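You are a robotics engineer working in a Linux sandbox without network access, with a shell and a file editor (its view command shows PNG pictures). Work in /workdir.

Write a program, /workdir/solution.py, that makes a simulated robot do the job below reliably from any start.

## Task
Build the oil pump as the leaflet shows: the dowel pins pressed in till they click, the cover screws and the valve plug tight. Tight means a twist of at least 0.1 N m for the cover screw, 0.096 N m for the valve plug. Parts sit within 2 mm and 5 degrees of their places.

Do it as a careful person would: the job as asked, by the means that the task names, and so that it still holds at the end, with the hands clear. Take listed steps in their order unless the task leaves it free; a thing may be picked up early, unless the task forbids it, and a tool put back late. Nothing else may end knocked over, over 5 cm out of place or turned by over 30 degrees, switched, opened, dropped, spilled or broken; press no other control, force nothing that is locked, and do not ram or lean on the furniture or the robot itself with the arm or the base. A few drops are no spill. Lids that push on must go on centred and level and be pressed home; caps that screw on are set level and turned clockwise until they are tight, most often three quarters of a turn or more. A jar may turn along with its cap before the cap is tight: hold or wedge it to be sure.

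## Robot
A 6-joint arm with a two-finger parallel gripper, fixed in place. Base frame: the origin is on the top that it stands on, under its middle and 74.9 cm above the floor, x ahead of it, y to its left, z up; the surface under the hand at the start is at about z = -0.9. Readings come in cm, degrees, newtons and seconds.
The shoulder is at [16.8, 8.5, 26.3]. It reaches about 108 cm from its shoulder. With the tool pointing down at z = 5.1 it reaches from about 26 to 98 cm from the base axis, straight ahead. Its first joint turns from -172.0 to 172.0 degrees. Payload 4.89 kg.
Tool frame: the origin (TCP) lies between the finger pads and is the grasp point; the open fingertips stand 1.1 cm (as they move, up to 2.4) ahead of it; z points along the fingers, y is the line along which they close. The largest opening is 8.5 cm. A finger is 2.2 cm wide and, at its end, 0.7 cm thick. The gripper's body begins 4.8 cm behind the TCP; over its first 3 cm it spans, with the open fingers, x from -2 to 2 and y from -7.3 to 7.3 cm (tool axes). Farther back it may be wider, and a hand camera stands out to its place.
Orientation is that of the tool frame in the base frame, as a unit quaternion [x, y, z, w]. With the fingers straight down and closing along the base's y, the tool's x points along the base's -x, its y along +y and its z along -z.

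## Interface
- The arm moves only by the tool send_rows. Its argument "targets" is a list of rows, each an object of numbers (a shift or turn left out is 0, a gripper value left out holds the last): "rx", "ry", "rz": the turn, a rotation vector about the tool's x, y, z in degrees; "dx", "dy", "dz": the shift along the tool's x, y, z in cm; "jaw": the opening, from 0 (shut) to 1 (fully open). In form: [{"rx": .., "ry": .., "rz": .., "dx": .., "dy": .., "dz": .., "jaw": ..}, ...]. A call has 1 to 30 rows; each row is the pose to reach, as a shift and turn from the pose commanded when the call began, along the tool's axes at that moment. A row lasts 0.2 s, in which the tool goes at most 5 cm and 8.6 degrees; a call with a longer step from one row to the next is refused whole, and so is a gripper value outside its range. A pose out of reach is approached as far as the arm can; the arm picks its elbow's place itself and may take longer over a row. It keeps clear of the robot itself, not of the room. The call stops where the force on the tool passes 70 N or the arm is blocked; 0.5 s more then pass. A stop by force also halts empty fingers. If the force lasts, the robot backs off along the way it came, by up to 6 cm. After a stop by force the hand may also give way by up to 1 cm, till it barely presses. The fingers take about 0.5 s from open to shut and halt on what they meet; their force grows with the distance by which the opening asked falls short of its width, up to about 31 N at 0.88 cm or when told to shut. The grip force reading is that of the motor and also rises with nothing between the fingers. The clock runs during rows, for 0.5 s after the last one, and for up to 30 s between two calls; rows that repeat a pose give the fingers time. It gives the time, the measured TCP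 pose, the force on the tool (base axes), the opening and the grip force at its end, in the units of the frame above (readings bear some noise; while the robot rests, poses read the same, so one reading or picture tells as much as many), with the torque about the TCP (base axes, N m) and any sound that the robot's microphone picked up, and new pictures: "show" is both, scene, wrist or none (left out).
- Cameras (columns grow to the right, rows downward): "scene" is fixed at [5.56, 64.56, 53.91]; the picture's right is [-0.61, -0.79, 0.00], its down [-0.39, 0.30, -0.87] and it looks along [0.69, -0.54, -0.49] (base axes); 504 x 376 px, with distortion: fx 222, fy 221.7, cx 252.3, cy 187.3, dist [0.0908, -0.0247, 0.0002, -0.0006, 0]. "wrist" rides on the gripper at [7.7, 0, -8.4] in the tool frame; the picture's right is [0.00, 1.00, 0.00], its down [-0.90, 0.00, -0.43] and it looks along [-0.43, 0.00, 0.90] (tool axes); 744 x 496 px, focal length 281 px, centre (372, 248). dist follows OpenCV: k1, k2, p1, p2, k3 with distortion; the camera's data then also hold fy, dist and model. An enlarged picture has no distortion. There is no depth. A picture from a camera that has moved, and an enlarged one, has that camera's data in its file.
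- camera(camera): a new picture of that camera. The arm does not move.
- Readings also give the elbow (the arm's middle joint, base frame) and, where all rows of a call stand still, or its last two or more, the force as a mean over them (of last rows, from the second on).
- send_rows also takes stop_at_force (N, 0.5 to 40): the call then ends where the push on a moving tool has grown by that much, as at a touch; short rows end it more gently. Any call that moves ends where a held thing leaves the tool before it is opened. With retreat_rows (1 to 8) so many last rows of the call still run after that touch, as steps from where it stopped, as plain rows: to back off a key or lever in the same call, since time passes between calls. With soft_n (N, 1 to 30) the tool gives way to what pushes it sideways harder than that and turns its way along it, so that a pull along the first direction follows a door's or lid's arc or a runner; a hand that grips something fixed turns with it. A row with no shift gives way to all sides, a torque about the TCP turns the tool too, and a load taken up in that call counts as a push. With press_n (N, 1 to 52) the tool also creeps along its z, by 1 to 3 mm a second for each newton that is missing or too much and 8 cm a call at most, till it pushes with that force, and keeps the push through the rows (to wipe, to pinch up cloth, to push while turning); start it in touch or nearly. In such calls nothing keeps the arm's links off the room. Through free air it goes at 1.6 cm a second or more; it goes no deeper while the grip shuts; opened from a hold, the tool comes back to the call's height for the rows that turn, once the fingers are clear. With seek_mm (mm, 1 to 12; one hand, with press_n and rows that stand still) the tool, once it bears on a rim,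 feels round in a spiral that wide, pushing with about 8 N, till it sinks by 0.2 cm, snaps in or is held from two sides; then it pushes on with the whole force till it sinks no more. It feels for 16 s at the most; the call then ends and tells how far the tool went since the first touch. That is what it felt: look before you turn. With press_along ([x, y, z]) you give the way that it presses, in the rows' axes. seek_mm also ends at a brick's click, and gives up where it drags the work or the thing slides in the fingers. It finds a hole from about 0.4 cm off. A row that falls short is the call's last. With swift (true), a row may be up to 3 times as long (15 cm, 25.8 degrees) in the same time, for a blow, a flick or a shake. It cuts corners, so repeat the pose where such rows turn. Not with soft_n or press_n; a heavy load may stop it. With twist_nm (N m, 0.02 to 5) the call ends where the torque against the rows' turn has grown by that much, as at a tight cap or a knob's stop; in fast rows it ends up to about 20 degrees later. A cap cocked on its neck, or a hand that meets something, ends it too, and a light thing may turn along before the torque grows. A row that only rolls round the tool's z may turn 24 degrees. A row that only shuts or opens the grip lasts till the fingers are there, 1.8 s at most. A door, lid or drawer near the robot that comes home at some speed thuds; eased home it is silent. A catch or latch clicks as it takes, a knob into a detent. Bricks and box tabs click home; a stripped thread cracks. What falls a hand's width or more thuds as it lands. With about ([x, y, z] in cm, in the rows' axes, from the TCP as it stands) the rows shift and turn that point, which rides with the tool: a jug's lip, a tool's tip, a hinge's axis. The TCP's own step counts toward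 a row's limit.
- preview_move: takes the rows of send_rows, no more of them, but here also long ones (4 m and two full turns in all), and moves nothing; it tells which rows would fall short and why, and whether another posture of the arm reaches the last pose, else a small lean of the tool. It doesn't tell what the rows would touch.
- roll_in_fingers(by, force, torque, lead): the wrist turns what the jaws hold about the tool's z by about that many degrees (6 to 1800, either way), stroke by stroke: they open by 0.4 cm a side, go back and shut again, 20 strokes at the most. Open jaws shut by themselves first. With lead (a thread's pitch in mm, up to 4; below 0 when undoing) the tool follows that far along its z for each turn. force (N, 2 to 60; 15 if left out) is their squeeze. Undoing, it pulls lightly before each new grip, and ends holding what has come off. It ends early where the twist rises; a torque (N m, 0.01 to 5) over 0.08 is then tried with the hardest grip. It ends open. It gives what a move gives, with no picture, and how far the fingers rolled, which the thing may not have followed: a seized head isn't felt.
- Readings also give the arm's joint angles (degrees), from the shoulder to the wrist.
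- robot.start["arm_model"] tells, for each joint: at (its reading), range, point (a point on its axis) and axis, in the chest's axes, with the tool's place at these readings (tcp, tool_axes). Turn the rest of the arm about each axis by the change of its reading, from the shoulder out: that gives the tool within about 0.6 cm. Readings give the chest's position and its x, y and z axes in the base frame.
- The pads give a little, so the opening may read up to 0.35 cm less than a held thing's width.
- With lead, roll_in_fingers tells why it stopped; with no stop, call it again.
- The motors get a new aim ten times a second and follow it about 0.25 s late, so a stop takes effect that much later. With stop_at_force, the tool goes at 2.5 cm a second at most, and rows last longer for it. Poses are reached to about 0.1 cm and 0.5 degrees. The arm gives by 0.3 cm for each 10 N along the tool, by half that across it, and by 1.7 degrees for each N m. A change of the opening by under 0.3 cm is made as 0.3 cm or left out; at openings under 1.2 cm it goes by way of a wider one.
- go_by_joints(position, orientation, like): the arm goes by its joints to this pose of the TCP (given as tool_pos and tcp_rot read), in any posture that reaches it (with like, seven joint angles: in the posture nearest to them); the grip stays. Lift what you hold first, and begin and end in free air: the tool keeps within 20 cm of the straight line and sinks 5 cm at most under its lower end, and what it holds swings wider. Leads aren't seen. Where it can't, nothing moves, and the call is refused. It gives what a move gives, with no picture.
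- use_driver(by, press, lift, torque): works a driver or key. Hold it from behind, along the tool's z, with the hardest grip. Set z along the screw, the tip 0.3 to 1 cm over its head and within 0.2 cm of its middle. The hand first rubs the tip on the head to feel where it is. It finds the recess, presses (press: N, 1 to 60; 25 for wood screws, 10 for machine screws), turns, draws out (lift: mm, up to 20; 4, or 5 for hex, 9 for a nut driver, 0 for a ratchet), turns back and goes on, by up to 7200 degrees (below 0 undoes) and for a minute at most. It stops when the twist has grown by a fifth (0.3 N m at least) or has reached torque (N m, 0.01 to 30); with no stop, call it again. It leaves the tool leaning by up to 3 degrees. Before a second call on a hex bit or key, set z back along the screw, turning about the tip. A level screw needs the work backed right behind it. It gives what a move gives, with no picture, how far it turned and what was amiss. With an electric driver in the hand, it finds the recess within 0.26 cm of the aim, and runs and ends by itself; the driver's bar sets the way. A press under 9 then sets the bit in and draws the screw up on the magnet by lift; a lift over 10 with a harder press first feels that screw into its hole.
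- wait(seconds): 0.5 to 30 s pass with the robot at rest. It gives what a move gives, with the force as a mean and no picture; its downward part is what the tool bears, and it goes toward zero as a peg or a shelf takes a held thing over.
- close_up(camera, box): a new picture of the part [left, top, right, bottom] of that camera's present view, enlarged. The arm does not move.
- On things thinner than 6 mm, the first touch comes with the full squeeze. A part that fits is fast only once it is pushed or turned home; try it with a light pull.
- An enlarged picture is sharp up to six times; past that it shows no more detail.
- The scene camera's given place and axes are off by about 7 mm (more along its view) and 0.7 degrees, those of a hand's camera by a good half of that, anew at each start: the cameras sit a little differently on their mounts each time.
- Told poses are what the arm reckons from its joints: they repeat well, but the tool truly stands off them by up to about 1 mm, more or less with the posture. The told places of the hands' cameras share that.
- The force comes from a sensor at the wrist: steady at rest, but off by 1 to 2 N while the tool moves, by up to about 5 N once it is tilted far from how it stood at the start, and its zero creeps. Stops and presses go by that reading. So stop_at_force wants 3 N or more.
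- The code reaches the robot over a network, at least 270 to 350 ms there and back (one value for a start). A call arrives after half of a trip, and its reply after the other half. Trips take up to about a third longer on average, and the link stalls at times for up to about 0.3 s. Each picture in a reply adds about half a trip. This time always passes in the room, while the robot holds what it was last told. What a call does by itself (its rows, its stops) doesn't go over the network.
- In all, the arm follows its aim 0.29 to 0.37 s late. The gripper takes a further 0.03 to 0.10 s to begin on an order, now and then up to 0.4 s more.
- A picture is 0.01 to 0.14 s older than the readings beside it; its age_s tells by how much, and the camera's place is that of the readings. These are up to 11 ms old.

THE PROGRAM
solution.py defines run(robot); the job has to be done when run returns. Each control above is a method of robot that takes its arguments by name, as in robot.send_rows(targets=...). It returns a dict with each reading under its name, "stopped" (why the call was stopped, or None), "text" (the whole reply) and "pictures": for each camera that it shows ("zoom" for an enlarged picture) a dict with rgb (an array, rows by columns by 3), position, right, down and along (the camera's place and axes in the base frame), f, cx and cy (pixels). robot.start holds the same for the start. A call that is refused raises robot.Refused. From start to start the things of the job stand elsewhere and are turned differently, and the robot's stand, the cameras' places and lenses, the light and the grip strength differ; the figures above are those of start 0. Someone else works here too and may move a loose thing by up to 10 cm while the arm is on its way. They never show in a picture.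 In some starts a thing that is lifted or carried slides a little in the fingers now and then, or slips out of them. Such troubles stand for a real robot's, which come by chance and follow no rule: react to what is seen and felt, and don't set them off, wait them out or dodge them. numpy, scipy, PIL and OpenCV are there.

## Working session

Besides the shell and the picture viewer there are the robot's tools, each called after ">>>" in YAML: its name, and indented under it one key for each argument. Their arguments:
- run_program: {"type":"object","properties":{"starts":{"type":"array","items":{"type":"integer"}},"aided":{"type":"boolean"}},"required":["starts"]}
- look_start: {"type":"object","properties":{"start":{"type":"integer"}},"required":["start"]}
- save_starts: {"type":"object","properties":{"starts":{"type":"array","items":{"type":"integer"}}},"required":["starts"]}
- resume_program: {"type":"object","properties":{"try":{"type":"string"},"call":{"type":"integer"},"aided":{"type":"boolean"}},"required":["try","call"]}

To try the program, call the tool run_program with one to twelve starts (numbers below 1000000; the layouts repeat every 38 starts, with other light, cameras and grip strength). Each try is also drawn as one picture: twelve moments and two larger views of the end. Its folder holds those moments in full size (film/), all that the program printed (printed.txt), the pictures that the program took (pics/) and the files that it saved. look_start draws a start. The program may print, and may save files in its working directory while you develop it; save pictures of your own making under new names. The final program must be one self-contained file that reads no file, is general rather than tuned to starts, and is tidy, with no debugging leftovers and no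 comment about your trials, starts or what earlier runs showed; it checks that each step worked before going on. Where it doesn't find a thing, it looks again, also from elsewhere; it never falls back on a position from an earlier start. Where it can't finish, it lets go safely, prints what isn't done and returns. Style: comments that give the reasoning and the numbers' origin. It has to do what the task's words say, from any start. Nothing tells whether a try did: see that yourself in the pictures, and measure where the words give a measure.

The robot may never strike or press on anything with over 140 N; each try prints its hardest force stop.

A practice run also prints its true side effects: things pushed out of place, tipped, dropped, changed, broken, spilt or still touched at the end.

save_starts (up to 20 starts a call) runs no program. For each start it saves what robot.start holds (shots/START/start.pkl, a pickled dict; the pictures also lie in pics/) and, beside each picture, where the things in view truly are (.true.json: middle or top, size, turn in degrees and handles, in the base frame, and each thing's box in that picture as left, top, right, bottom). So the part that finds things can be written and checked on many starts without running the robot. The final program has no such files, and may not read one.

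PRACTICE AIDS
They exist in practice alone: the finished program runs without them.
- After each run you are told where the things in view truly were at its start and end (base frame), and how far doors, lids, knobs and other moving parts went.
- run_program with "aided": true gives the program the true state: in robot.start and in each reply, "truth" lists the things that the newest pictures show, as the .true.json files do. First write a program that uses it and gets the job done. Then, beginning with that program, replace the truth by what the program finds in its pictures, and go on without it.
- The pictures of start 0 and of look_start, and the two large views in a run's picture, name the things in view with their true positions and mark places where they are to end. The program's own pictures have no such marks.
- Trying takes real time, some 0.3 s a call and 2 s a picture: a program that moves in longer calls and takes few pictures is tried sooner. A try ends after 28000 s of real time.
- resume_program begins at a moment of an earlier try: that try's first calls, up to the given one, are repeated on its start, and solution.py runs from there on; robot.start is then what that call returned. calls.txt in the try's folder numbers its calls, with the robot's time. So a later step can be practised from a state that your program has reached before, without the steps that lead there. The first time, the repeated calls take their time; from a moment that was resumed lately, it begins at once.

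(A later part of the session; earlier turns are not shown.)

```bash
cd /workdir; cat src/40_things.py src/50_scout.py
```

```text
# ------------------------------------------------------------------------------------------------
# The things of the job
# ------------------------------------------------------------------------------------------------

# The pump's frame: the origin is the pocket's middle on the top face, x points to the valve tower.
SCREW_HOLES = [polar(3.8, angle) for angle in (90, 215, 325)]
DOWEL_HOLES = [polar(3.6, angle) for angle in (25, 155)]
SHAFT = np.array([0.282, 0.0, 0.0])
VALVE_MOUTH = np.array([8.077, 0.0, 0.787])
PUMP_HEIGHT, PLATE_TOP, COVER_THICKNESS = 6.02, -5.22, 0.63
STAND_HEIGHT, STAND_DEPTH, DRIVER_TIP = 4.2, 3.31, 4.75
LEAFLET_LEAN = 28.0


@dataclass(frozen=True)
class Grip:
    """A stretch of a part's axis by which it can be held, and its width there."""
    width: float
    low: float
    high: float
    flats: tuple = ()  # headings in the part's frame along which the jaws may close; none if round
    by_ends: bool = False  # end to end instead: low and high then span the end faces


@dataclass(eq=False)
class Kind:
    name: str
    shape: Shape
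    period: float = 0.0    # of its symmetry about its own z; 0 if it is round
    flips: bool = False    # whether its two ends are alike
    grips: tuple = ()      # the best first
    tilts: tuple = (0,)    # of its axis when it rests on something flat
    odd_tilts: tuple = ()  # the same when it leans on something or has fallen
    tints: tuple = (-9, 9)  # the range of log(blue / red) in its colour, against the bench's


@dataclass(eq=False)
class Thing:
    kind: Kind
    pose: np.ndarray
    fitted: bool = False
    tried: tuple = ()  # tool poses of the grasps made on it where it now is
    sunk_to: float = None  # the height in its own frame below which it is hidden in a hole

    @property
    def shape(self):
        return self.kind.shape if self.sunk_to is None else self.kind.shape.above(self.sunk_to)

    def corners(self):
        return carried(self.pose, self.kind.shape.corners)

    def covers(self, spot, margin):
        outline = cv2.convexHull(np.float32(self.corners()[:, :2]))
        return cv2.pointPolygonTest(outline, spot[:2].tolist(), True) > -margin

    def solids(self):
        return [carried(self.pose, solid) for solid in self.kind.shape.solids]


def flange_outline():
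    points = np.vstack([circle(0.95, hole) for hole in SCREW_HOLES + DOWEL_HOLES] + [circle(3.51)])
    return points[ConvexHull(points).vertices]


def outer_lobes(widened=0.0):
    """The outer rotor's bore: a circle into which five round lobes stand."""
    off = np.radians(wrap(np.arange(0, 360, 3), 72))
    square = (0.926 - widened) ** 2 - (2.221 * np.sin(off)) ** 2
    to_lobe = np.where(square > 0, 2.221 * np.cos(off) - np.sqrt(np.abs(square)), np.inf)
    return circle(1, count=120) * np.minimum(1.914 + widened, to_lobe)[:, None]


def inner_lobes():
    angles = np.linspace(0, 2 * np.pi, 96, endpoint=False)
    radii = 1.204 - 0.289 * np.cos(4 * angles) + 0.052 * np.cos(8 * angles)
    return circle(1, count=96) * radii[:, None]


def bevelled(outline, bottom, top, bevel):
    return [(bottom, outline), (top - bevel, outline), (top, inset(outline, bevel))]


def with_pump_holes(shape):
    shape.hole((0, 0), 0, 2.533, 0.11).hole(VALVE_MOUTH, VALVE_MOUTH[2], 0.74, 0.144)
    for hole in SCREW_HOLES:
        shape.hole(hole, 0, 0.307, 0.11)
    for hole in DOWEL_HOLES:
        shape.hole(hole, 0, 0.418, 0.11)
    return shape


def pump_face_shape():
    """The sharp edges at the pump's top, on which the camera is calibrated."""
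    shape = Shape(0.08).loft([(-0.075, flange_outline()), (0, inset(flange_outline(), 0.075))])
    return with_pump_holes(shape.turned([(0.687, 1.4), (0.787, 1.3)], centre=VALVE_MOUTH))


def pump_shape():
    plate = rectangle(18.97, 12.5, (2.285, 0.25))
    shape = Shape(0.2).loft(bevelled(plate, -PUMP_HEIGHT, PLATE_TOP, 0.145), cornered=True)
    for bolt in itertools.product((-6.11, 10.68), (-4.9, 5.4)):
        shape.turned([(PLATE_TOP, 0.8), (-5.1, 0.8)], centre=bolt)
        shape.turned([(-5.1, 0.55), (-4.65, 0.55)], centre=bolt)
    shape.loft(bevelled(flange_outline(), PLATE_TOP, 0, 0.075))
    shape.turned([(PLATE_TOP, 1.7), (-4.4, 1.4), (0.687, 1.4), (0.787, 1.3)], [1, 0, 1, 1], VALVE_MOUTH)
    for duct in rectangle(3.6, 2.2, (5.2, 0)), rectangle(1.8, 1.5, (5.3, -1.7)):
        shape.loft([(PLATE_TOP, duct), (-2.2, duct)], [0, 0.3])
    return with_pump_holes(shape)


def cover_shape():
    """The origin is on the underside, under the knob that takes the shaft's end."""
    shape = Shape(0.15).loft(bevelled(flange_outline() - SHAFT[:2], 0, COVER_THICKNESS, 0.08))
    shape.turned([(COVER_THICKNESS, 1.39), (2.65, 1.39), (2.85, 1.19)])
    for holes, radius in (SCREW_HOLES, 0.35), (DOWEL_HOLES, 0.45):
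        for hole in holes:
            shape.hole(hole - SHAFT, COVER_THICKNESS, radius, 0.08)
    return shape


def driver_shape():
    section = circle(1, count=48)  # the handle's section is a rounded square, a little oblong
    section = section / (np.abs(section) ** 2.73).sum(1)[:, None] ** (1 / 2.73) * (1.029, 0.971)
    profile = [(-0.45, 1.19), (-0.2, 1.34), (0.1, 1.34), (0.635, 1.243), (1.3, 1.49), (2.1, 1.625),
               (3.0, 1.652), (3.85, 1.646), (4.25, 1.477), (4.48, 1.12), (4.63, 0.6)]
    colour_changes = [z in (0.635, 3.85) for z, _ in profile]
    shape = Shape(0.12).loft([(z, radius * section) for z, radius in profile], colour_changes)
    return shape.turned([(-4.75, 0.1), (-4.2, 0.3), (-0.45, 0.3)], [0, 0, 0])


def leaflet_shape():
    """An A3 sheet that leans back; the origin is the middle of its lower edge."""
    return Shape(1.0).loft([(z, rectangle(42, 0.3, (0, z * np.tan(np.radians(LEAFLET_LEAN)))))
                            for z in np.linspace(0, 26.5, 19)], [1] + 17 * [0] + [1])


def block_shape(size_x, size_y, height, holes):
    shape = Shape(0.2).loft(bevelled(rectangle(size_x, size_y), 0, height, 0.08), cornered=True)
    for x, y, radius in holes:
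        shape.hole((x, y), height, radius, 0.07)
    return shape


PUMP_FACE = pump_face_shape()
TOWER_TOP = PUMP_FACE.above(0.5)
PUMP = Kind("pump body", pump_shape(), 360)
LEAFLET = Kind("leaflet", leaflet_shape(), 360)
TUB = Kind("grease tub", Shape(1.0).turned([(0, 9), (13, 9)]))
STAND = Kind("screwdriver stand", block_shape(9, 9, STAND_HEIGHT, [(0, 0, 0.37)]), 90)
ROTOR_BLOCK = Kind("rotor block", block_shape(16, 10, 2.88, [(4, 0, 0.637)]), 360)
SCREW_BLOCK = Kind("screw block", block_shape(20, 10, 1.7, [
    (-7.5, 2.5, 0.424), (-2.5, 2.5, 0.424), (2.5, 2.5, 0.73), (7.5, 2.5, 0.626),
    (-7.5, -2.5, 0.3), (-2.5, -2.5, 0.3), (2.5, -2.5, 0.3), (7.5, -2.5, 0.765)]), 360)

STEEL, BRASS, BLUE = (-0.15, 0.55), (-9, -0.2), (0.8, 9)
OUTER_ROTOR = Kind(
    "outer rotor",
    Shape(0.15).turned([(-1.174, 2.4), (-1.074, 2.5), (1.074, 2.5), (1.174, 2.4)])
    .loft([(1.094, outer_lobes()), (1.174, outer_lobes(0.08))], hollow=True),
    72, True, (Grip(5.0, -1.07, 1.07),), (0,), (12, 24, 36, 90))
INNER_ROTOR = Kind(
    "inner rotor",
    Shape(0.1).turned([(-2.8, 0.452), (-2.6, 0.6), (-1.17, 0.6)], [1, 0, 1])
    .turned([(1.17, 0.6), (2.6, 0.6), (2.8, 0.452)], [1, 0, 1])
    .loft([(-1.17, inset(inner_lobes(), 0.1))] + bevelled(inner_lobes(), -1.07, 1.17, 0.1)),
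    90, True, (Grip(1.2, 1.3, 2.6), Grip(5.6, -0.45, 0.45, by_ends=True)),
    (0, 90), (30, 46, 60, 74), STEEL)
DOWEL = Kind(
    "dowel pin",
    Shape(0.07).turned([(-1.11, 0.277), (-0.91, 0.385), (0.91, 0.385), (1.11, 0.277)], [1, 0, 0, 1]),
    0, True, (Grip(0.77, -0.91, 0.91), Grip(2.22, -0.27, 0.27, by_ends=True)),
    (90,), (0, 35, 50, 63, 76), STEEL)
COVER = Kind("cover", cover_shape(), 360, False, (Grip(2.8, 0.9, 2.65),), (0,), (8, 16, 24))
SCREW = Kind(
    "cover screw",
    Shape(0.07).turned([(-1.1, 0.18), (-1.0, 0.28), (0.69, 0.28)], [0.5, 0, 0])
    .turned([(0.69, 0.536), (0.973, 0.536), (1.1, 0.435)], [1, 0, 0.5]).drawn(circle(0.3), 1.1),
    0, False, (Grip(1.06, 0.69, 0.97), Grip(0.56, -1.0, 0.6), Grip(2.2, -0.18, 0.18, by_ends=True)),
    (80,), (0, 35, 51, 66, 94, 108, 124, 140, 180), BRASS)
PLUNGER = Kind(
    "relief plunger",
    Shape(0.07).turned([(-1.0, 0.58), (-0.856, 0.7), (-0.47, 0.7), (0.47, 0.7), (0.856, 0.7),
                        (1.0, 0.58)], [1, 0.3, 1, 1, 0.3, 1]),
    0, True, (Grip(1.4, -0.85, 0.85), Grip(2.0, -0.55, 0.55, by_ends=True)),
    (0, 90), (25, 45, 68), STEEL)
SPRING = Kind(
    "relief spring",
    Shape(0.07).turned([(-1.05, 0.54), (-0.99, 0.59), (0.99, 0.59), (1.05, 0.54)], [0, 0, 0, 0])
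    .drawn(circle(0.41), 1.0),
    0, True, (Grip(1.18, -1.0, 1.0), Grip(2.1, -0.55, 0.55, by_ends=True)),
    (0, 90), (25, 45, 68), BLUE)
PLUG = Kind(
    "valve plug",
    Shape(0.09).turned([(-1.03, 0.68), (-0.93, 0.78), (-0.278, 0.78)], [1, 0, 0])
    .turned([(-0.278, 1.15), (-0.05, 1.15)])
    .loft(bevelled(circle(1.1, count=6), -0.05, 1.03, 0.06), cornered=True),
    60, False, (Grip(1.9, 0.05, 0.97, tuple(range(30, 360, 60))),
                Grip(2.1, 0.05, 0.97),  # off its flats, the jaws turn it as they close
                Grip(1.56, -0.93, -0.4), Grip(2.06, -0.65, 0.65, by_ends=True)),
    (0, 93), (25, 50, 72, 120, 180), BRASS)
DRIVER = Kind(
    "screwdriver", driver_shape(),
    180, False, (Grip(3.2, 2.4, 3.2, (90, 270)), Grip(3.4, 2.0, 3.6)),
    (88,), (35, 50, 64, 76, 100, 115))

WANTED = {OUTER_ROTOR: 1, INNER_ROTOR: 1, DOWEL: 2, COVER: 1, SCREW: 3, PLUNGER: 1, SPRING: 1,
          PLUG: 1, DRIVER: 1}


class Bench:
    """What has been found on the bench."""

    # The plate that the arm stands on, raised on its pedestal.
    ARM_BASE = np.c_[rectangle(38, 25, (-1, 0)), np.full(4, 10.5)]

    def __init__(self):
        self.clear()

    def clear(self):
        self.floor = 0.0    # the arm stands on the bench, so its top is within 1 cm of this
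        self.unseen = 28.0  # the height up to which things may stand that have not been found yet
        self.things = []

    def all(self, *kinds):
        return [thing for thing in self.things if thing.kind in kinds]

    def loose(self, kind):
        return [thing for thing in self.all(kind) if not thing.fitted]

    def add(self, kind, pose):
        self.things.append(Thing(kind, pose))
        return self.things[-1]

    def forget(self, *things):
        self.things = [thing for thing in self.things if thing not in things]

    def pose_of(self, kind):
        return self.all(kind)[0].pose

    @property
    def pump(self):
        return self.pose_of(PUMP)

    def terrain(self, room, without=()):
        solids = [self.ARM_BASE]
        for thing in self.things:
            if thing.kind is LEAFLET:  # it is light and known less well, and its easel is behind it
                around = np.c_[rectangle(3, 7, (0, 2)), np.full(4, 1.0)]
                solids += [carried(thing.pose, np.vstack(solid[:, None] + around))
                           for solid in LEAFLET.shape.solids]
            elif thing not in without:
                solids += thing.solids()
        if room == TRAVEL_ROOM:  # anywhere but within the 26 cm that the shoulder sweeps
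            solids += [np.array([SHOULDER * X + polar(radius, azimuth + side, self.unseen)
                                 for radius in (26, 130) for side in (0, 20)])
                       for azimuth in range(0, 360, 20)]
        return Terrain(self.floor, solids, room)


# ------------------------------------------------------------------------------------------------
# Carrying the camera about
# ------------------------------------------------------------------------------------------------

@functools.lru_cache(maxsize=None)
def cameras_round_origin(distance, slant):
    sights = [(0, 0)] + list(itertools.product(range(0, 360, 30), slant * np.array([0.35, 0.7, 1])))
    return np.array([turn(UP, azimuth) @ turn(Y, zenith) @ shift(z=distance) @ turn(X, 180)
                     @ turn(UP, roll) for azimuth, zenith in sights for roll in range(0, 360, 30)])


class Rover:
    """Takes the hand from place to place over the bench, and takes the pictures."""

    def __init__(self, arm, bench):
        self.arm, self.bench = arm, bench
        self.mount = np.eye(4)  # how the camera truly sits, against its told pose
        self.lens = arm.robot.start["pictures"]["wrist"]
        self.hold = None

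    def load(self):
        return [carried(self.hold.inner, self.hold.thing.kind.shape.corners[::3])] if self.hold else []

    def terrain(self, room):
        return self.bench.terrain(room, [self.hold.thing] if self.hold else [])

    def headroom(self, poses, opening=0.0):
        """How far each pose is above the least height for travelling."""
        opening = self.arm.opening if self.hold else opening
        return self.terrain(TRAVEL_ROOM).clearance(poses, opening, self.load()) - TRAVEL_HEIGHT

    def travel(self, goal, opening=0.0):
        """Goes to the goal clear of everything. Empty jaws take the opening; shut, they hide least."""
        arm = self.arm
        arm.ease_off()
        way = route(arm.aim, goal, self.terrain(TRAVEL_ROOM), max(arm.opening, opening), self.load())
        if way is None or not arm.would_reach(way):
            raise NoWay("there is no free way to a pose")
        arm.glide(way, None if self.hold else opening)

    def approach(self, goal, opening=0.0):
        """Travels to over the goal and feels its way down, as something may have been put there."""
        headroom = self.headroom(goal, opening)[0]
        if np.isinf(headroom):
            raise NoWay("a pose is out of reach")
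        if not (self.hold and apart(self.arm.aim, goal) < 1.5 and turned_by(self.arm.aim, goal) < 8):
            self.travel(raised(goal, max(0.5, -headroom)), opening)
        if self.arm.feel(goal, 6, step=1.0):
            raise Setback("the hand met something on its way down")

    def view(self, picture):
        hand = [list(itertools.product(*zip(np.minimum(a, b) - room - 0.03, np.maximum(a, b) + room + 0.03)))
                for a, b, room in hand_boxes(self.arm.opening)[:-2]]
        return View(picture, self.mount, [carried(self.arm.pose, box) for box in hand])

    def mask_load(self, view):
        for solid in self.hold.thing.kind.shape.solids if self.hold else []:
            view.paint(view.usable, carried(self.arm.pose @ self.hold.inner, 1.04 * solid), 0)

    def wide_view(self):
        return self.view(self.arm.robot.camera(camera="wrist")["pictures"]["wrist"])

    def enlarged(self, box):
        return self.arm.robot.close_up(camera="wrist", box=[int(side) for side in box])["pictures"]["zoom"]

    def close_view(self, target, width):
        """A picture of so many cm round the target; more than six times enlarged is no sharper."""
        whole = np.array(self.lens["rgb"].shape[1::-1])
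        local = carried(inverse(self.arm.pose @ CAMERA @ self.mount), target)
        size = whole * np.clip(self.lens["f"] * width / local[2] / whole[0], 1 / 6, 1)
        corner = np.clip((whole - size) / 2 + self.lens["f"] * local[:2] / local[2], 0, whole - size)
        return self.view(self.enlarged([*corner, *(corner + size)]))

    def sharp_view(self):
        """The two thirds of the picture that the hand leaves free, pieced together at three times
        the size."""
        height, width = self.lens["rgb"].shape[:2]
        focal, centre = 3 * self.lens["f"], 3 * np.array([self.lens["cx"], self.lens["cy"]])
        rgb = np.zeros((2 * height, 3 * width, 3), np.uint8)
        for left, top in itertools.product((0, width, 2 * width), (0, height)):
            corner = np.array([left, top])
            tile = self.enlarged(np.r_[np.floor(corner / 3), np.ceil((corner + (width, height)) / 3)])
            scale = focal / tile["f"]
            offset = centre - corner - 0.5 - scale * (np.array([tile["cx"], tile["cy"]]) - 0.5)
            piece = cv2.warpAffine(np.float32(tile["rgb"]), np.c_[scale * np.eye(2), offset],
                                   (width, height), borderMode=cv2.BORDER_REPLICATE)
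            if left or top:  # each piece is exposed by itself, so it is matched to its neighbour
                seam = (rgb[top - 1, left:left + width], piece[0]) if top else (
                    rgb[:height, left - 1], piece[:, 0])
                piece *= np.median((seam[0] + 1.0) / (seam[1] + 1))
            rgb[top:top + height, left:left + width] = np.minimum(piece + 0.5, 255)
        return self.view(tile | {"rgb": rgb, "f": focal, "cx": centre[0], "cy": centre[1]})

    def views_of(self, target, size, count=3, distance=22.0, earlier=(), without=(), aside=0.0,
                 slant=40):
        """Pictures of a thing of this radius from directions that nothing blocks, up to slant off
        the plumb line and 40 degrees apart if that can be had.

        The camera aims low, so that the thing shows above the fingertips; with aside it also aims
        so many degrees to one side, and takes a new roll."""
        cameras = np.vstack([cameras_round_origin(distance + more, slant) for more in (0, 4, 10)])
        poses = (frame(target) @ cameras @ turn(X, -min(heading((distance, size)), 16))
                 @ turn(Y, aside) @ inverse(CAMERA))
        poses = poses[axis_of(poses)[:, 2] < -0.6]
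        poses = poses[self.headroom(poses) > 0]
        eyes = place_of(poses @ CAMERA)
        sights = unit(eyes - target)
        spots = target + np.c_[circle(min(size, 0.7), count=6), np.full(6, 0.15)]
        rays = spots[:, None] + sights[:, None, None] * np.geomspace(0.3, distance, 30)[:, None]
        hidden = (self.bench.terrain(0, without).gap(rays) < 0).mean(1)
        drawback = 500 * hidden + 12 * length(eyes - target)  # costs count as degrees of joint travel
        views = list(earlier)
        for _ in range(min(count + 12, len(poses))):
            steps = np.abs(joints_for(poses) - np.nan_to_num(joints_for(self.arm.aim)))
            cost = drawback + (steps * (2, 2, 1.5, 1, 1, 1)).max(1)
            for view in views:
                spread = np.degrees(np.arccos(np.clip(sights @ unit(view.eye - target), -1, 1)))
                cost += 8 * np.maximum(40 - spread, 0)
                if aside:
                    cost += 150 * (poses[:, :3, 1] @ view.pose[:3, 0])
            drawback[cost.argmin()] = np.inf
            try:
                self.travel(poses[cost.argmin()])
            except NoWay:
                continue
            views.append(self.close_view(target, 3 * size + 3))
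            self.mask_load(views[-1])
            if len(views) == len(earlier) + count:
                break
        if len(views) == len(earlier):
            raise Setback("the camera cannot be brought near")
        return views

    def overlook(self, position, target, yaws):
        """Holds the camera high over position, or as near to it as the arm gets, with the target in
        the middle of the picture's free part, which is 13 degrees off the fingers' direction."""
        offset = (position - SHOULDER) * (1, 1, 0)
        easiest = position - offset + 55 * unit(offset)
        now = np.nan_to_num(joints_for(self.arm.aim))
        for share, rise in itertools.product((0, 0.2, 0.4, 0.6, 0.8, 1), (0, 4, 8, 12)):
            eye = position + share * (easiest - position) + rise * UP
            sight = unit(target - eye)
            swing = turn(unit(np.cross(-UP, sight)), angle_between(-UP, sight))
            poses = np.array([frame(eye) @ swing @ hand_down((0, 0, 0), yaw, 13) @ frame(-place_of(CAMERA))
                              for yaw in yaws])
            for pose in sorted(poses[self.headroom(poses) > 0],
                               key=lambda pose: np.abs(joints_for(pose) - now).max()):
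                with suppress(NoWay):
                    return self.travel(pose)
        raise Setback("the camera cannot be brought over the bench")
```

```bash
cd /workdir; cat src/52_match.py src/55_survey.py
```

```text
# ------------------------------------------------------------------------------------------------
# Recognising things
# ------------------------------------------------------------------------------------------------

# Close pictures show about 0.6 to 0.9 of a true thing's edges, and up to 0.4 of a wrong one's.
SURE, LIKELY = 0.55, 0.42


def search_scale(kind):
    """Pixels per cm at which a kind is searched for."""
    return float(np.clip(17 / kind.shape.size, 4.5, 15))


@functools.lru_cache(maxsize=None)
def attitudes_of(kind, tilts):
    """Rotations that cover these tilts in steps of three pixels, each with the height at which the
    thing's origin then is over what it rests on."""
    def angles(span, radius):
        return np.linspace(0, span, max(1, round(np.radians(span) * radius * search_scale(kind) / 3)),
                           endpoint=False)

    rotations = [turn(UP, yaw) @ turn(Y, tilt) @ turn(UP, spin)
                 for tilt in tilts for spin in angles(kind.period, kind.shape.girth * (0.6 if tilt % 180 else 1))
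                 for yaw in angles(0 if tilt % 180 == 0 else 180 if kind.flips and tilt == 90 else 360,
                                   kind.shape.size)]
    return [(rotation, -carried(rotation, kind.shape.corners)[:, 2].min()) for rotation in rotations]


def freedom_of(kind):
    return LEVEL_FREEDOM if not kind.grips else FULL_FREEDOM if kind.period else ROUND_FREEDOM


def best_fit(kind, views, spot, reach, grounds, tilts=None, least=0.0):
    """The (agreement, pose) of a kind that rests on one of these heights within reach of the spot.
    What scores under least in the coarse search is not looked at closely."""
    attitudes = attitudes_of(kind, tilts or kind.tilts)
    middle = np.mean(grounds) + np.mean([height for _, height in attitudes])
    attitudes = [(rotation, np.add(grounds, height - middle)) for rotation, height in attitudes]
    scale = search_scale(kind)
    found = search(kind.shape, views, shift(spot[0], spot[1], middle), reach, scale, attitudes, keep=4)
    fits = [(0.0, found[0][1])]
    for score, pose in found:
        if score > max(least, 0.85 * found[0][0]):
            pose = refine(kind.shape, views, pose, freedom_of(kind), np.geomspace(2 / scale, 0.04, 5))
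            fits.append((agreement(kind.shape, views, pose), pose))
    return max(fits, key=lambda fit: fit[0])


def block_near(kind, views, centre, reach):
    """The (agreement, pose) of a wooden block within reach of a level frame on the bench."""
    spins = [(turn(UP, yaw), [0.0]) for yaw in range(0, min(kind.period, 180), 5)]
    _, rough = search(kind.shape, views, centre, reach, 2, spins)[0]
    return best_fit(kind, views, place_of(rough), 3, [place_of(centre)[2]])


def seated_fit(kind, shape, views, pose):
    """The (agreement, pose) of a part that is at the pose or stands up to 2 cm proud of it."""
    spins = [(rotation, np.arange(-0.6, 2.01, 0.1)) for rotation, _ in attitudes_of(kind, (0,))]
    found = [pose] + [pose for _, pose in search(shape, views, pose, 0.4, 2 * search_scale(kind), spins, keep=2)]
    found = [refine(shape, views, pose, freedom_of(kind), stiffness=5) for pose in found]
    return max(((agreement(shape, views, pose), pose) for pose in found), key=lambda fit: fit[0])


def slid_poses(kind, view, tool, inner):
    """A coarse search for a held thing among the slides and swivels that the pads allow."""
    def steps(reach, size):
        return np.arange(-(reach // size), reach // size + 1) * size

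    shape, scale = kind.shape, min(30, 3.5 * search_scale(kind))
    facing = TopView(view, frame(place_of(tool @ inner), view.pose[:3, :3]), 2 * shape.size + 2, scale)
    responses, found = facing.responses(), []
    sight = place_of(inner - CAMERA) * (1, 0, 1)  # along it, a slide shows only as a change of size
    reach, swing = 0.7 + 0.25 * shape.size, 45 / shape.size
    slides = np.array([frame(across * np.cross(Y, unit(sight)) + along * unit(sight))
                       for across in steps(reach, 2 / scale)
                       for along in steps(reach, 2 / scale * length(sight) / shape.size)])
    for swivel, spin in itertools.product(
            steps(swing, np.degrees(2.5 / scale / shape.size)),
            steps(min(kind.period / 2, swing), np.degrees(3 / scale / shape.girth))):
        turned = frame(place_of(inner), (turn(Y, swivel) @ inner @ turn(UP, spin))[:3, :3])
        points, ways, weights = shape.template(tool @ turned, view.eye)
        poses = tool @ slides @ turned
        pixels, directions = facing.strokes(poses, points, ways)
        columns, rows = np.moveaxis(np.clip(np.rint(pixels).astype(int), 0, 2 * facing.half), -1, 0)
        shown = np.maximum(facing.usable[rows, columns] @ weights, 0.5 * weights.sum())
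        scores = responses[directions, rows, columns] @ weights / shown - 0.03 * length(place_of(slides))
        found += [(scores[k], poses[k]) for k in np.argsort(scores)[-5:]]
    return [pose for _, pose in distinct(found, 12, 0.3, 15 / shape.size)]


def in_fingers(kind, view, tool, inner):
    """The (agreement, pose) of a held thing. Of two fits that are about as good, the one that has
    slid less is taken."""
    def merit(fit):
        slid = 0.1 * apart(fit[1], was) + 0.004 * angle_between(axis_of(fit[1]), axis_of(was))
        return fit[0] - slid + 0.03 * (fit[1] is poses[0])

    was, (x, y, z) = tool @ inner, inner[:3, :3]  # the tool's axes in the thing's frame
    play = np.array([np.r_[y, 0 * y], np.r_[0 * x, x], np.r_[0 * z, z]]
                    + [FULL_FREEDOM[2]] * bool(kind.period))
    poses = [was] + [refine(kind.shape, [view], pose, play, np.geomspace(0.2, 0.05, 8), stiffness=2)
                     for pose in slid_poses(kind, view, tool, inner)]
    poses = [refine(kind.shape, [view], pose, freedom_of(kind), stiffness=ONE_VIEW) for pose in poses]
    return max(((agreement(kind.shape, [view], pose), pose) for pose in poses), key=merit)


def rests_on(terrain, kind, pose):
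    """Whether a pose is possible: neither sunk into what is there nor hovering over it."""
    corners = carried(pose, kind.shape.corners)
    core = corners + 0.3 * (corners.mean(0) - corners) * (1, 1, 0)
    return np.percentile(core[:, 2] - terrain.height(core), 10) > -0.35 and terrain.gap(corners) < 0.6


def in_sight(view, points, terrain):
    """Which of the points the picture shows, with nothing known in between."""
    ways = unit(view.eye - points)
    seen = view.shows(points)
    for along in np.geomspace(0.25, 30, 18):
        ahead = points + along * ways
        seen &= ahead[..., 2] > terrain.height(ahead)
    return seen


def views_on(views, spot, terrain, count=4):
    """The views that show a spot best: unhindered, large and from different directions."""
    around = spot + np.c_[np.vstack([circle(0.3, count=4), circle(0.7, count=8)]), np.zeros(12)]
    around = around[around[:, 2] > terrain.height(around)] if terrain.gap(spot[None]) > 0 else spot[None]
    shares = np.array([in_sight(view, np.vstack([around, spot]), terrain).mean() for view in views])
    merits = {view: 2 * share + 0.4 * np.log(view.scale_at(spot))
              for view, share in zip(views, shares) if share > 0.6 * shares.max()}
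    chosen = []
    while merits and len(chosen) < count:
        chosen.append(max(merits, key=lambda view: merits[view] + min(
            [angle_between(view.eye - spot, other.eye - spot) for other in chosen] + [45]) / 60))
        del merits[chosen[-1]]
    return chosen


def strange_spots(views, bench, centre, reach):
    """Places within reach (x, y) of a level frame where the views show edges of all directions that
    belong to no known thing, the most striking first."""
    terrain = bench.terrain(0)
    xs, ys = np.meshgrid(*(np.arange(-r, r, 0.25) for r in reach))
    points = carried(centre, np.dstack([xs, ys, 0 * xs]))
    points[..., 2] = terrain.height(points) + 0.6
    total = count = 0
    for view in views:
        scale = view.focal / (view.eye[2] - bench.floor)
        known = np.zeros(view.usable.shape, np.uint8)
        for thing in bench.things:
            edges = carried(thing.pose, thing.kind.shape.edges(thing.pose, view.eye)[0])
            for pixel in view.project(edges[view.shows(edges)]):
                cv2.circle(known, np.rint(pixel).astype(int), round(0.2 * scale), 1, -1)
            if thing.kind is LEAFLET or (thing.kind.grips and not thing.fitted):
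                for solid in thing.solids():
                    view.paint(known, solid, 1)
        field = edge_field(view.rgb, view.usable > known, max(0.9, scale / 25))
        size, real, imaginary = cv2.split(cv2.blur(cv2.blur(np.float32(np.dstack(
            [np.abs(field), field.real, field.imag])), (round(1.3 * scale),) * 2), (round(scale),) * 2))
        seen = in_sight(view, points, terrain)
        total += seen * np.sqrt(view.sample(size - np.hypot(real, imaginary), points).clip(0))
        count += seen
    score = ndimage.gaussian_filter(total / (count + 0.5), 1) ** 2
    score -= np.median(score[count > 0])  # what the camera's grain gives everywhere
    score[length((points - place_of(bench.pump))[..., :2]) < 2.3] = 0  # the ports in the pocket
    return [points[spot] for spot in peaks(score, 13, 0.05)]


def tint_of(views, pose):
    """How much bluer than red the middle of a thing is, as a logarithm."""
    points = carried(pose, np.outer(np.linspace(-0.6, 0.8, 15), UP))[None]
    red, _, blue = np.median(np.vstack([view.sample(view.rgb, points)[0] for view in views]), 0) + 5
    return np.log(blue / red)


# ------------------------------------------------------------------------------------------------
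# Finding things
# ------------------------------------------------------------------------------------------------

def is_blue(rgb):
    red, green, blue = np.moveaxis(rgb, -1, 0)
    return (blue > 1.4 * red + 6) & (blue > 1.15 * green)


def is_red(rgb):
    red, green, blue = np.moveaxis(rgb, -1, 0)
    return (red > 1.7 * green + 6) & (green < 1.45 * blue + 10)


def peaks(values, spacing, least):
    """The (row, column) of each local maximum, the highest first."""
    spots = np.argwhere((values == ndimage.maximum_filter(values, spacing)) & (values > least))
    found = []
    for spot in sorted(map(tuple, spots), key=lambda spot: -values[spot]):
        if all(length(np.subtract(spot, other)) > spacing / 2 for other in found):
            found.append(spot)
    return found


def patches(views, z, has_colour, width):
    """Places on a level where the views agree on a patch of a colour about so wide. What has that
    colour at another height, like the leaflet's drawings, falls elsewhere in each view."""
    tops = [TopView(view, shift(45, 0, z), (65, 100), 2) for view in views]
    votes = sum(has_colour(top.rgb) & top.usable for top in tops)
    share = (votes / np.maximum(sum(top.usable for top in tops), 2)) ** 2
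    share = ndimage.gaussian_filter(share, 0.6 * width)
    return [tops[0].points[spot] for spot in peaks(share, int(2 * width), 0.04)]


def leaflet_in(views, side):
    """The leaflet's likeliest pose on the +y side of a level frame: the one whose outline has bright
    paper inside and something darker outside."""
    sheet = turn(X, 90 - LEAFLET_LEAN) @ shift(y=15)
    rim = np.vstack([np.linspace(a, b, 10)[1:-1] for a, b in
                     zip(rectangle(2, 2), np.roll(rectangle(2, 2), 1, 0))])
    inside, outside = (carried(sheet, np.c_[rim * (21 + by, 15 + by), 0 * rim[:, 0]]) for by in (-1.3, 1.3))
    places = np.array([shift(x, y) for x in np.arange(-30, 40, 1.25) for y in np.arange(10, 55, 1.25)])
    papers = [np.log(np.float32(ndimage.grey_closing(view.rgb.min(2), 9)) + 15) for view in views]
    best = []
    for yaw in range(-45, 46, 3):
        poses, score = side @ places @ turn(UP, yaw), 0
        for view, paper in zip(views, papers):
            within, without = carried(poses, inside), carried(poses, outside)
            contrast = view.sample(paper, within) - view.sample(paper, without)
            score += (np.tanh(3 * contrast) * view.shows(within) * view.shows(without)).mean(1)
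        best.append((score.max(), poses[score.argmax()]))
    return max(best, key=lambda item: item[0])[1]


class Scout:
    """Finds the things on the bench and keeps the bench's list of them up to date."""

    def __init__(self, rover):
        self.rover, self.bench = rover, rover.bench
        self.bench_tint = 0.0

    @property
    def work_area(self):
        return self.bench.pump @ shift(5, 0, -PUMP_HEIGHT)

    def survey(self):
        """Works its way down: each step finds the things that the next must keep clear of."""
        views = self.find_pump() + self.find_leaflet()
        self.bench.unseen = 11.0  # the screwdriver in its stand
        self.calibrate()
        sharp = self.overview(1)
        red, _, blue = np.median([view.rgb[::20, ::20] for view in sharp], (0, 1, 2)) + 5
        self.bench_tint = np.log(blue / red)
        self.find_fixtures(sharp, views)
        self.bench.unseen = 7.0  # the inner rotor on end; this stays, as parts may be moved
        self.sort_out(sharp, self.work_area, (55, 36))

    def find_pump(self):
        """Looks out for the blue base plate and checks each such patch against the pump's edges."""
        wide, ahead = [], heading(place_of(self.rover.arm.pose))
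        for radius, azimuths in (52, (0, -25, 25)), (66, (55, 18, -18, -55)), (45, (-100, 100)):
            for azimuth in np.add(ahead, azimuths):
                with suppress(Setback):
                    self.rover.overlook(polar(radius, azimuth, 52), polar(radius + 8, azimuth),
                                        [azimuth + 180])
                    wide.append(self.rover.wide_view())
            for spot in patches(wide, self.bench.floor, is_blue, 12)[:3]:
                with suppress(Setback):
                    guess = frame(spot + (0, 0, PUMP_HEIGHT - 0.5))
                    views = self.rover.views_of(spot, 12, 2, 48.0)
                    spins = [(turn(UP, yaw), [0.0]) for yaw in range(0, 360, 4)]
                    score, pose = search(PUMP.shape, views, guess, 8, 2.5, spins)[0]
                    if score > 0.3:
                        self.bench.add(PUMP, pose)
                        return wide
        raise Setback("the pump body was not found")

    def find_leaflet(self):
        """The leaflet is the one tall thing near. It faces the worker, who reads the plate's label
        from -y, so the other side of the pump is looked at first."""
        for quarter in 0, 90, -90, 180:
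            side = self.bench.pump @ shift(z=-PUMP_HEIGHT) @ turn(UP, quarter)
            views = []
            for x in -12, 22, 5:
                with suppress(Setback):
                    self.rover.overlook(carried(side, (x, -2, 48)), carried(side, (5, 33, 12)),
                                        heading(side[:3, 1]) + np.arange(0, 360, 45))
                    views.append(self.rover.wide_view())
                if len(views) > 1:
                    pose = refine(LEAFLET.shape, views, leaflet_in(views, side), LEVEL_FREEDOM[:3], (1.5, 1, 0.7))
                    if agreement(LEAFLET.shape, views, pose, 0.8) > 0.5:
                        self.bench.add(LEAFLET, pose)
                        return views
        raise Setback("the leaflet was not found")

    def calibrate(self):
        """Fits the camera's mount and the pump's pose together, to pictures that differ in
        direction, distance and roll and that have the pump off their middle."""
        pump, = self.bench.all(PUMP)
        views = []
        for distance, aside in (42.0, -5), (20.0, 22), (22.0, -22), (16.0, 3), (18.0, -12), (17.0, 12), (40.0, 5):
            views = self.rover.views_of(carried(pump.pose, (2.5, 0, 0.8)), 6, 1, distance, views,
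                                        aside=aside)
        spins = [(turn(UP, yaw), [0.0]) for yaw in np.arange(-6, 6.1, 1.5)]
        apparent = [search(PUMP_FACE, [view], pump.pose, 2.5, 10, spins)[0][1] for view in views]
        apparent = [refine(PUMP_FACE, [view], pose, LEVEL_FREEDOM, (0.3, 0.2, 0.12))
                    for view, pose in zip(views, apparent)]
        marks = np.array(SCREW_HOLES + DOWEL_HOLES + [VALVE_MOUTH])

        def misses(change):
            pose = nudged(pump.pose, np.r_[0, 0, change[6:]])
            return np.r_[np.ravel([view.project(carried(pose, marks), nudged(view.pose, change))
                                   - view.project(carried(seen, marks))
                                   for view, seen in zip(views, apparent)]), 3 * change[:6]]

        change = least_squares(misses, np.zeros(10), loss="soft_l1", f_scale=2).x
        for view in views:
            view.remount(nudged(self.rover.mount, change))
        pose = refine(PUMP_FACE, views, nudged(pump.pose, np.r_[0, 0, change[6:]]), LEVEL_FREEDOM,
                      (0.1, 0.06, 0.05, 0.04, 0.04, 0.04), stiffness=0.01, with_mount=True)
        if agreement(PUMP_FACE, views, pose) < LIKELY:
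            raise Setback("the pump's edges do not agree between the pictures")
        pump.pose, self.rover.mount = pose, np.linalg.inv(views[0].told) @ views[0].pose
        self.bench.floor = place_of(pose)[2] - PUMP_HEIGHT

    def overview(self, spread):
        """Six sharp pictures from round the work area, so that every nook shows in some of them."""
        area, views = self.work_area, []
        for x, y in spread * np.array([(-27, -10), (-27, 12), (0, 12), (27, 12), (27, -10), (0, -14)]):
            with suppress(Setback):
                self.rover.overlook(carried(area, (x, y, 44)), carried(area, (0.7 * x, y * (1 - 1 / spread), 0)),
                                    heading(area[:3, 1]) + np.array([0, 180]))
                views.append(self.rover.sharp_view())
        return views

    def find_fixtures(self, views, wide):
        floor = self.bench.floor
        for kind in ROTOR_BLOCK, SCREW_BLOCK:
            self.bench.add(kind, block_near(kind, views, self.work_area, (45, 25))[1])
        fits = [best_fit(STAND, views, spot, 3, [floor])  # under the screwdriver's red cap
                for spot in patches(views, floor + 9.5, is_red, 3)[:8]]
        if not fits:
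            raise Setback("the screwdriver was not found")
        self.bench.add(STAND, max(fits, key=lambda fit: fit[0])[1])
        _, driver = self.driver_in_stand(views)
        self.bench.add(DRIVER, driver)
        for spot in patches(views + wide, floor + 11.5, is_red, 12):  # the tub's red lid
            if all(length((spot - place_of(thing.pose))[:2]) > 15 for thing in self.bench.things):
                self.bench.add(TUB, shift(spot[0], spot[1], floor))

    def driver_in_stand(self, views):
        hole = carried(self.bench.pose_of(STAND), (0, 0, STAND_HEIGHT - STAND_DEPTH))
        return best_fit(DRIVER, views, hole, 1, [hole[2]], (0,))

    def follow_stand(self):
        """Finds the stand anew, as it is loose too, and the screwdriver if that is missing and in it."""
        stand, = self.bench.all(STAND)
        views = self.rover.views_of(place_of(stand.pose), 12, 3, 32.0, without=[stand])
        merit, pose = block_near(STAND, views, stand.pose, 12)
        if merit > agreement(STAND.shape, views, stand.pose):
            stand.pose = pose
        if DRIVER in self.missing():
            merit, pose = self.driver_in_stand(views)
            if merit > LIKELY:
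                self.bench.add(DRIVER, pose)

    def missing(self):
        return [kind for kind, count in WANTED.items() if len(self.bench.all(kind)) < count]

    def recognise(self, kinds, views, spot, reach, terrain, odd=False):
        """The (merit, kind, pose) that fits best near the spot, going by edges and by colour."""
        grounds = terrain.height(spot + np.c_[np.vstack([circle(0.5), circle(1.3)]), np.zeros(80)])
        grounds = np.unique(grounds[grounds <= max(spot[2], grounds.min())].round(1))
        fits = []
        for kind in kinds:
            tilts = kind.odd_tilts if odd else kind.tilts
            merit, pose = best_fit(kind, views, spot, reach or kind.shape.size + 0.2, grounds, tilts, 0.25)
            tint = tint_of(views, pose) - self.bench_tint
            off_colour = max(kind.tints[0] - tint, tint - kind.tints[1], 0)
            fits.append((merit * np.exp(-(off_colour / 0.3) ** 2) * rests_on(terrain, kind, pose), kind, pose))
        return max(fits, key=lambda fit: fit[0])

    def sort_out(self, views, centre, reach):
        """Takes a close look at whatever the views show that may be a missing part."""
        def known(spot, things):
            return any(thing.covers(spot, 0.4) for thing in things if thing.kind.grips and not thing.fitted)

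        terrain, guesses = self.bench.terrain(0), {}
        for spot in strange_spots(views, self.bench, centre, reach)[:40]:
            best = views_on(views, spot, terrain)
            if len(best) > 1 and not known(spot, [guess for guess in guesses if guesses[guess] > LIKELY]):
                merit, kind, pose = self.recognise(self.missing(), best, spot, None, terrain)
                guesses[Thing(kind, pose) if merit > 0.25 else Thing(INNER_ROTOR, frame(spot))] = merit
        in_vain = []
        for guess in sorted(guesses, key=guesses.get, reverse=True):
            spot = place_of(guess.pose)
            if not self.missing() or len(in_vain) == 6:
                break
            if not known(spot, self.bench.things) and all(length(spot - other) > 1.5 for other in in_vain):
                with suppress(Setback):
                    if not self.examine(spot, guess.kind.shape.size):
                        in_vain.append(spot)

    def examine(self, spot, size):
        views, terrain = self.rover.views_of(spot, size + 0.5), self.bench.terrain(0)
        fits = [self.recognise(self.missing(), views, spot, None, terrain)]
        if fits[0][0] < SURE:
            fits.append(self.recognise(self.missing(), views, spot, None, terrain, odd=True))
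        merit, kind, pose = max(fits, key=lambda fit: fit[0])
        return merit > LIKELY and self.bench.add(kind, pose)

    def find(self, kind, near=None):
        """A loose thing of the kind. If none is known, looks round the place where it was last,
        then over the whole bench, and behind the things that may hide it."""
        def look_round(spot):
            self.sort_out(self.rover.views_of(spot, 11, 5, 30.0), frame(spot), (16, 16))

        def look_over(spread):
            self.sort_out(self.overview(spread), self.work_area, (55 * spread, 36 * spread))

        looks = [(self.follow_stand,)] * (kind is DRIVER) + [(look_round, near)] * (near is not None)
        looks += [(look_round, carried(self.bench.pump, (2.5, 0, -3))), (look_over, 1)]
        looks += [(look_round, place_of(thing.pose)) for thing in self.bench.all(STAND, ROTOR_BLOCK)]
        for look, *where in looks + [(look_over, 1.4)]:
            if not self.bench.loose(kind):
                with suppress(Setback):
                    look(*where)
        if not self.bench.loose(kind):
            raise Lost(f"no {kind.name} was found")
        return self.bench.loose(kind)[-1]

    def locate(self, thing):
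        """Measures a thing's pose from close by; false if it is no longer there."""
        kind, spot = thing.kind, place_of(thing.pose)
        views = self.rover.views_of(spot, kind.shape.size + 0.5, without=[thing])
        terrain = self.bench.terrain(0, [thing])
        pose = refine(thing.shape, views, thing.pose, freedom_of(kind))
        fits = [(agreement(thing.shape, views, pose), kind, pose)]
        fits += [self.recognise([kind], views, spot, 2.0, terrain, odd) for odd in (False, True)]
        merit, _, pose = max(fits, key=lambda fit: fit[0])
        if merit > LIKELY:
            thing.pose = pose
        return merit > LIKELY
```

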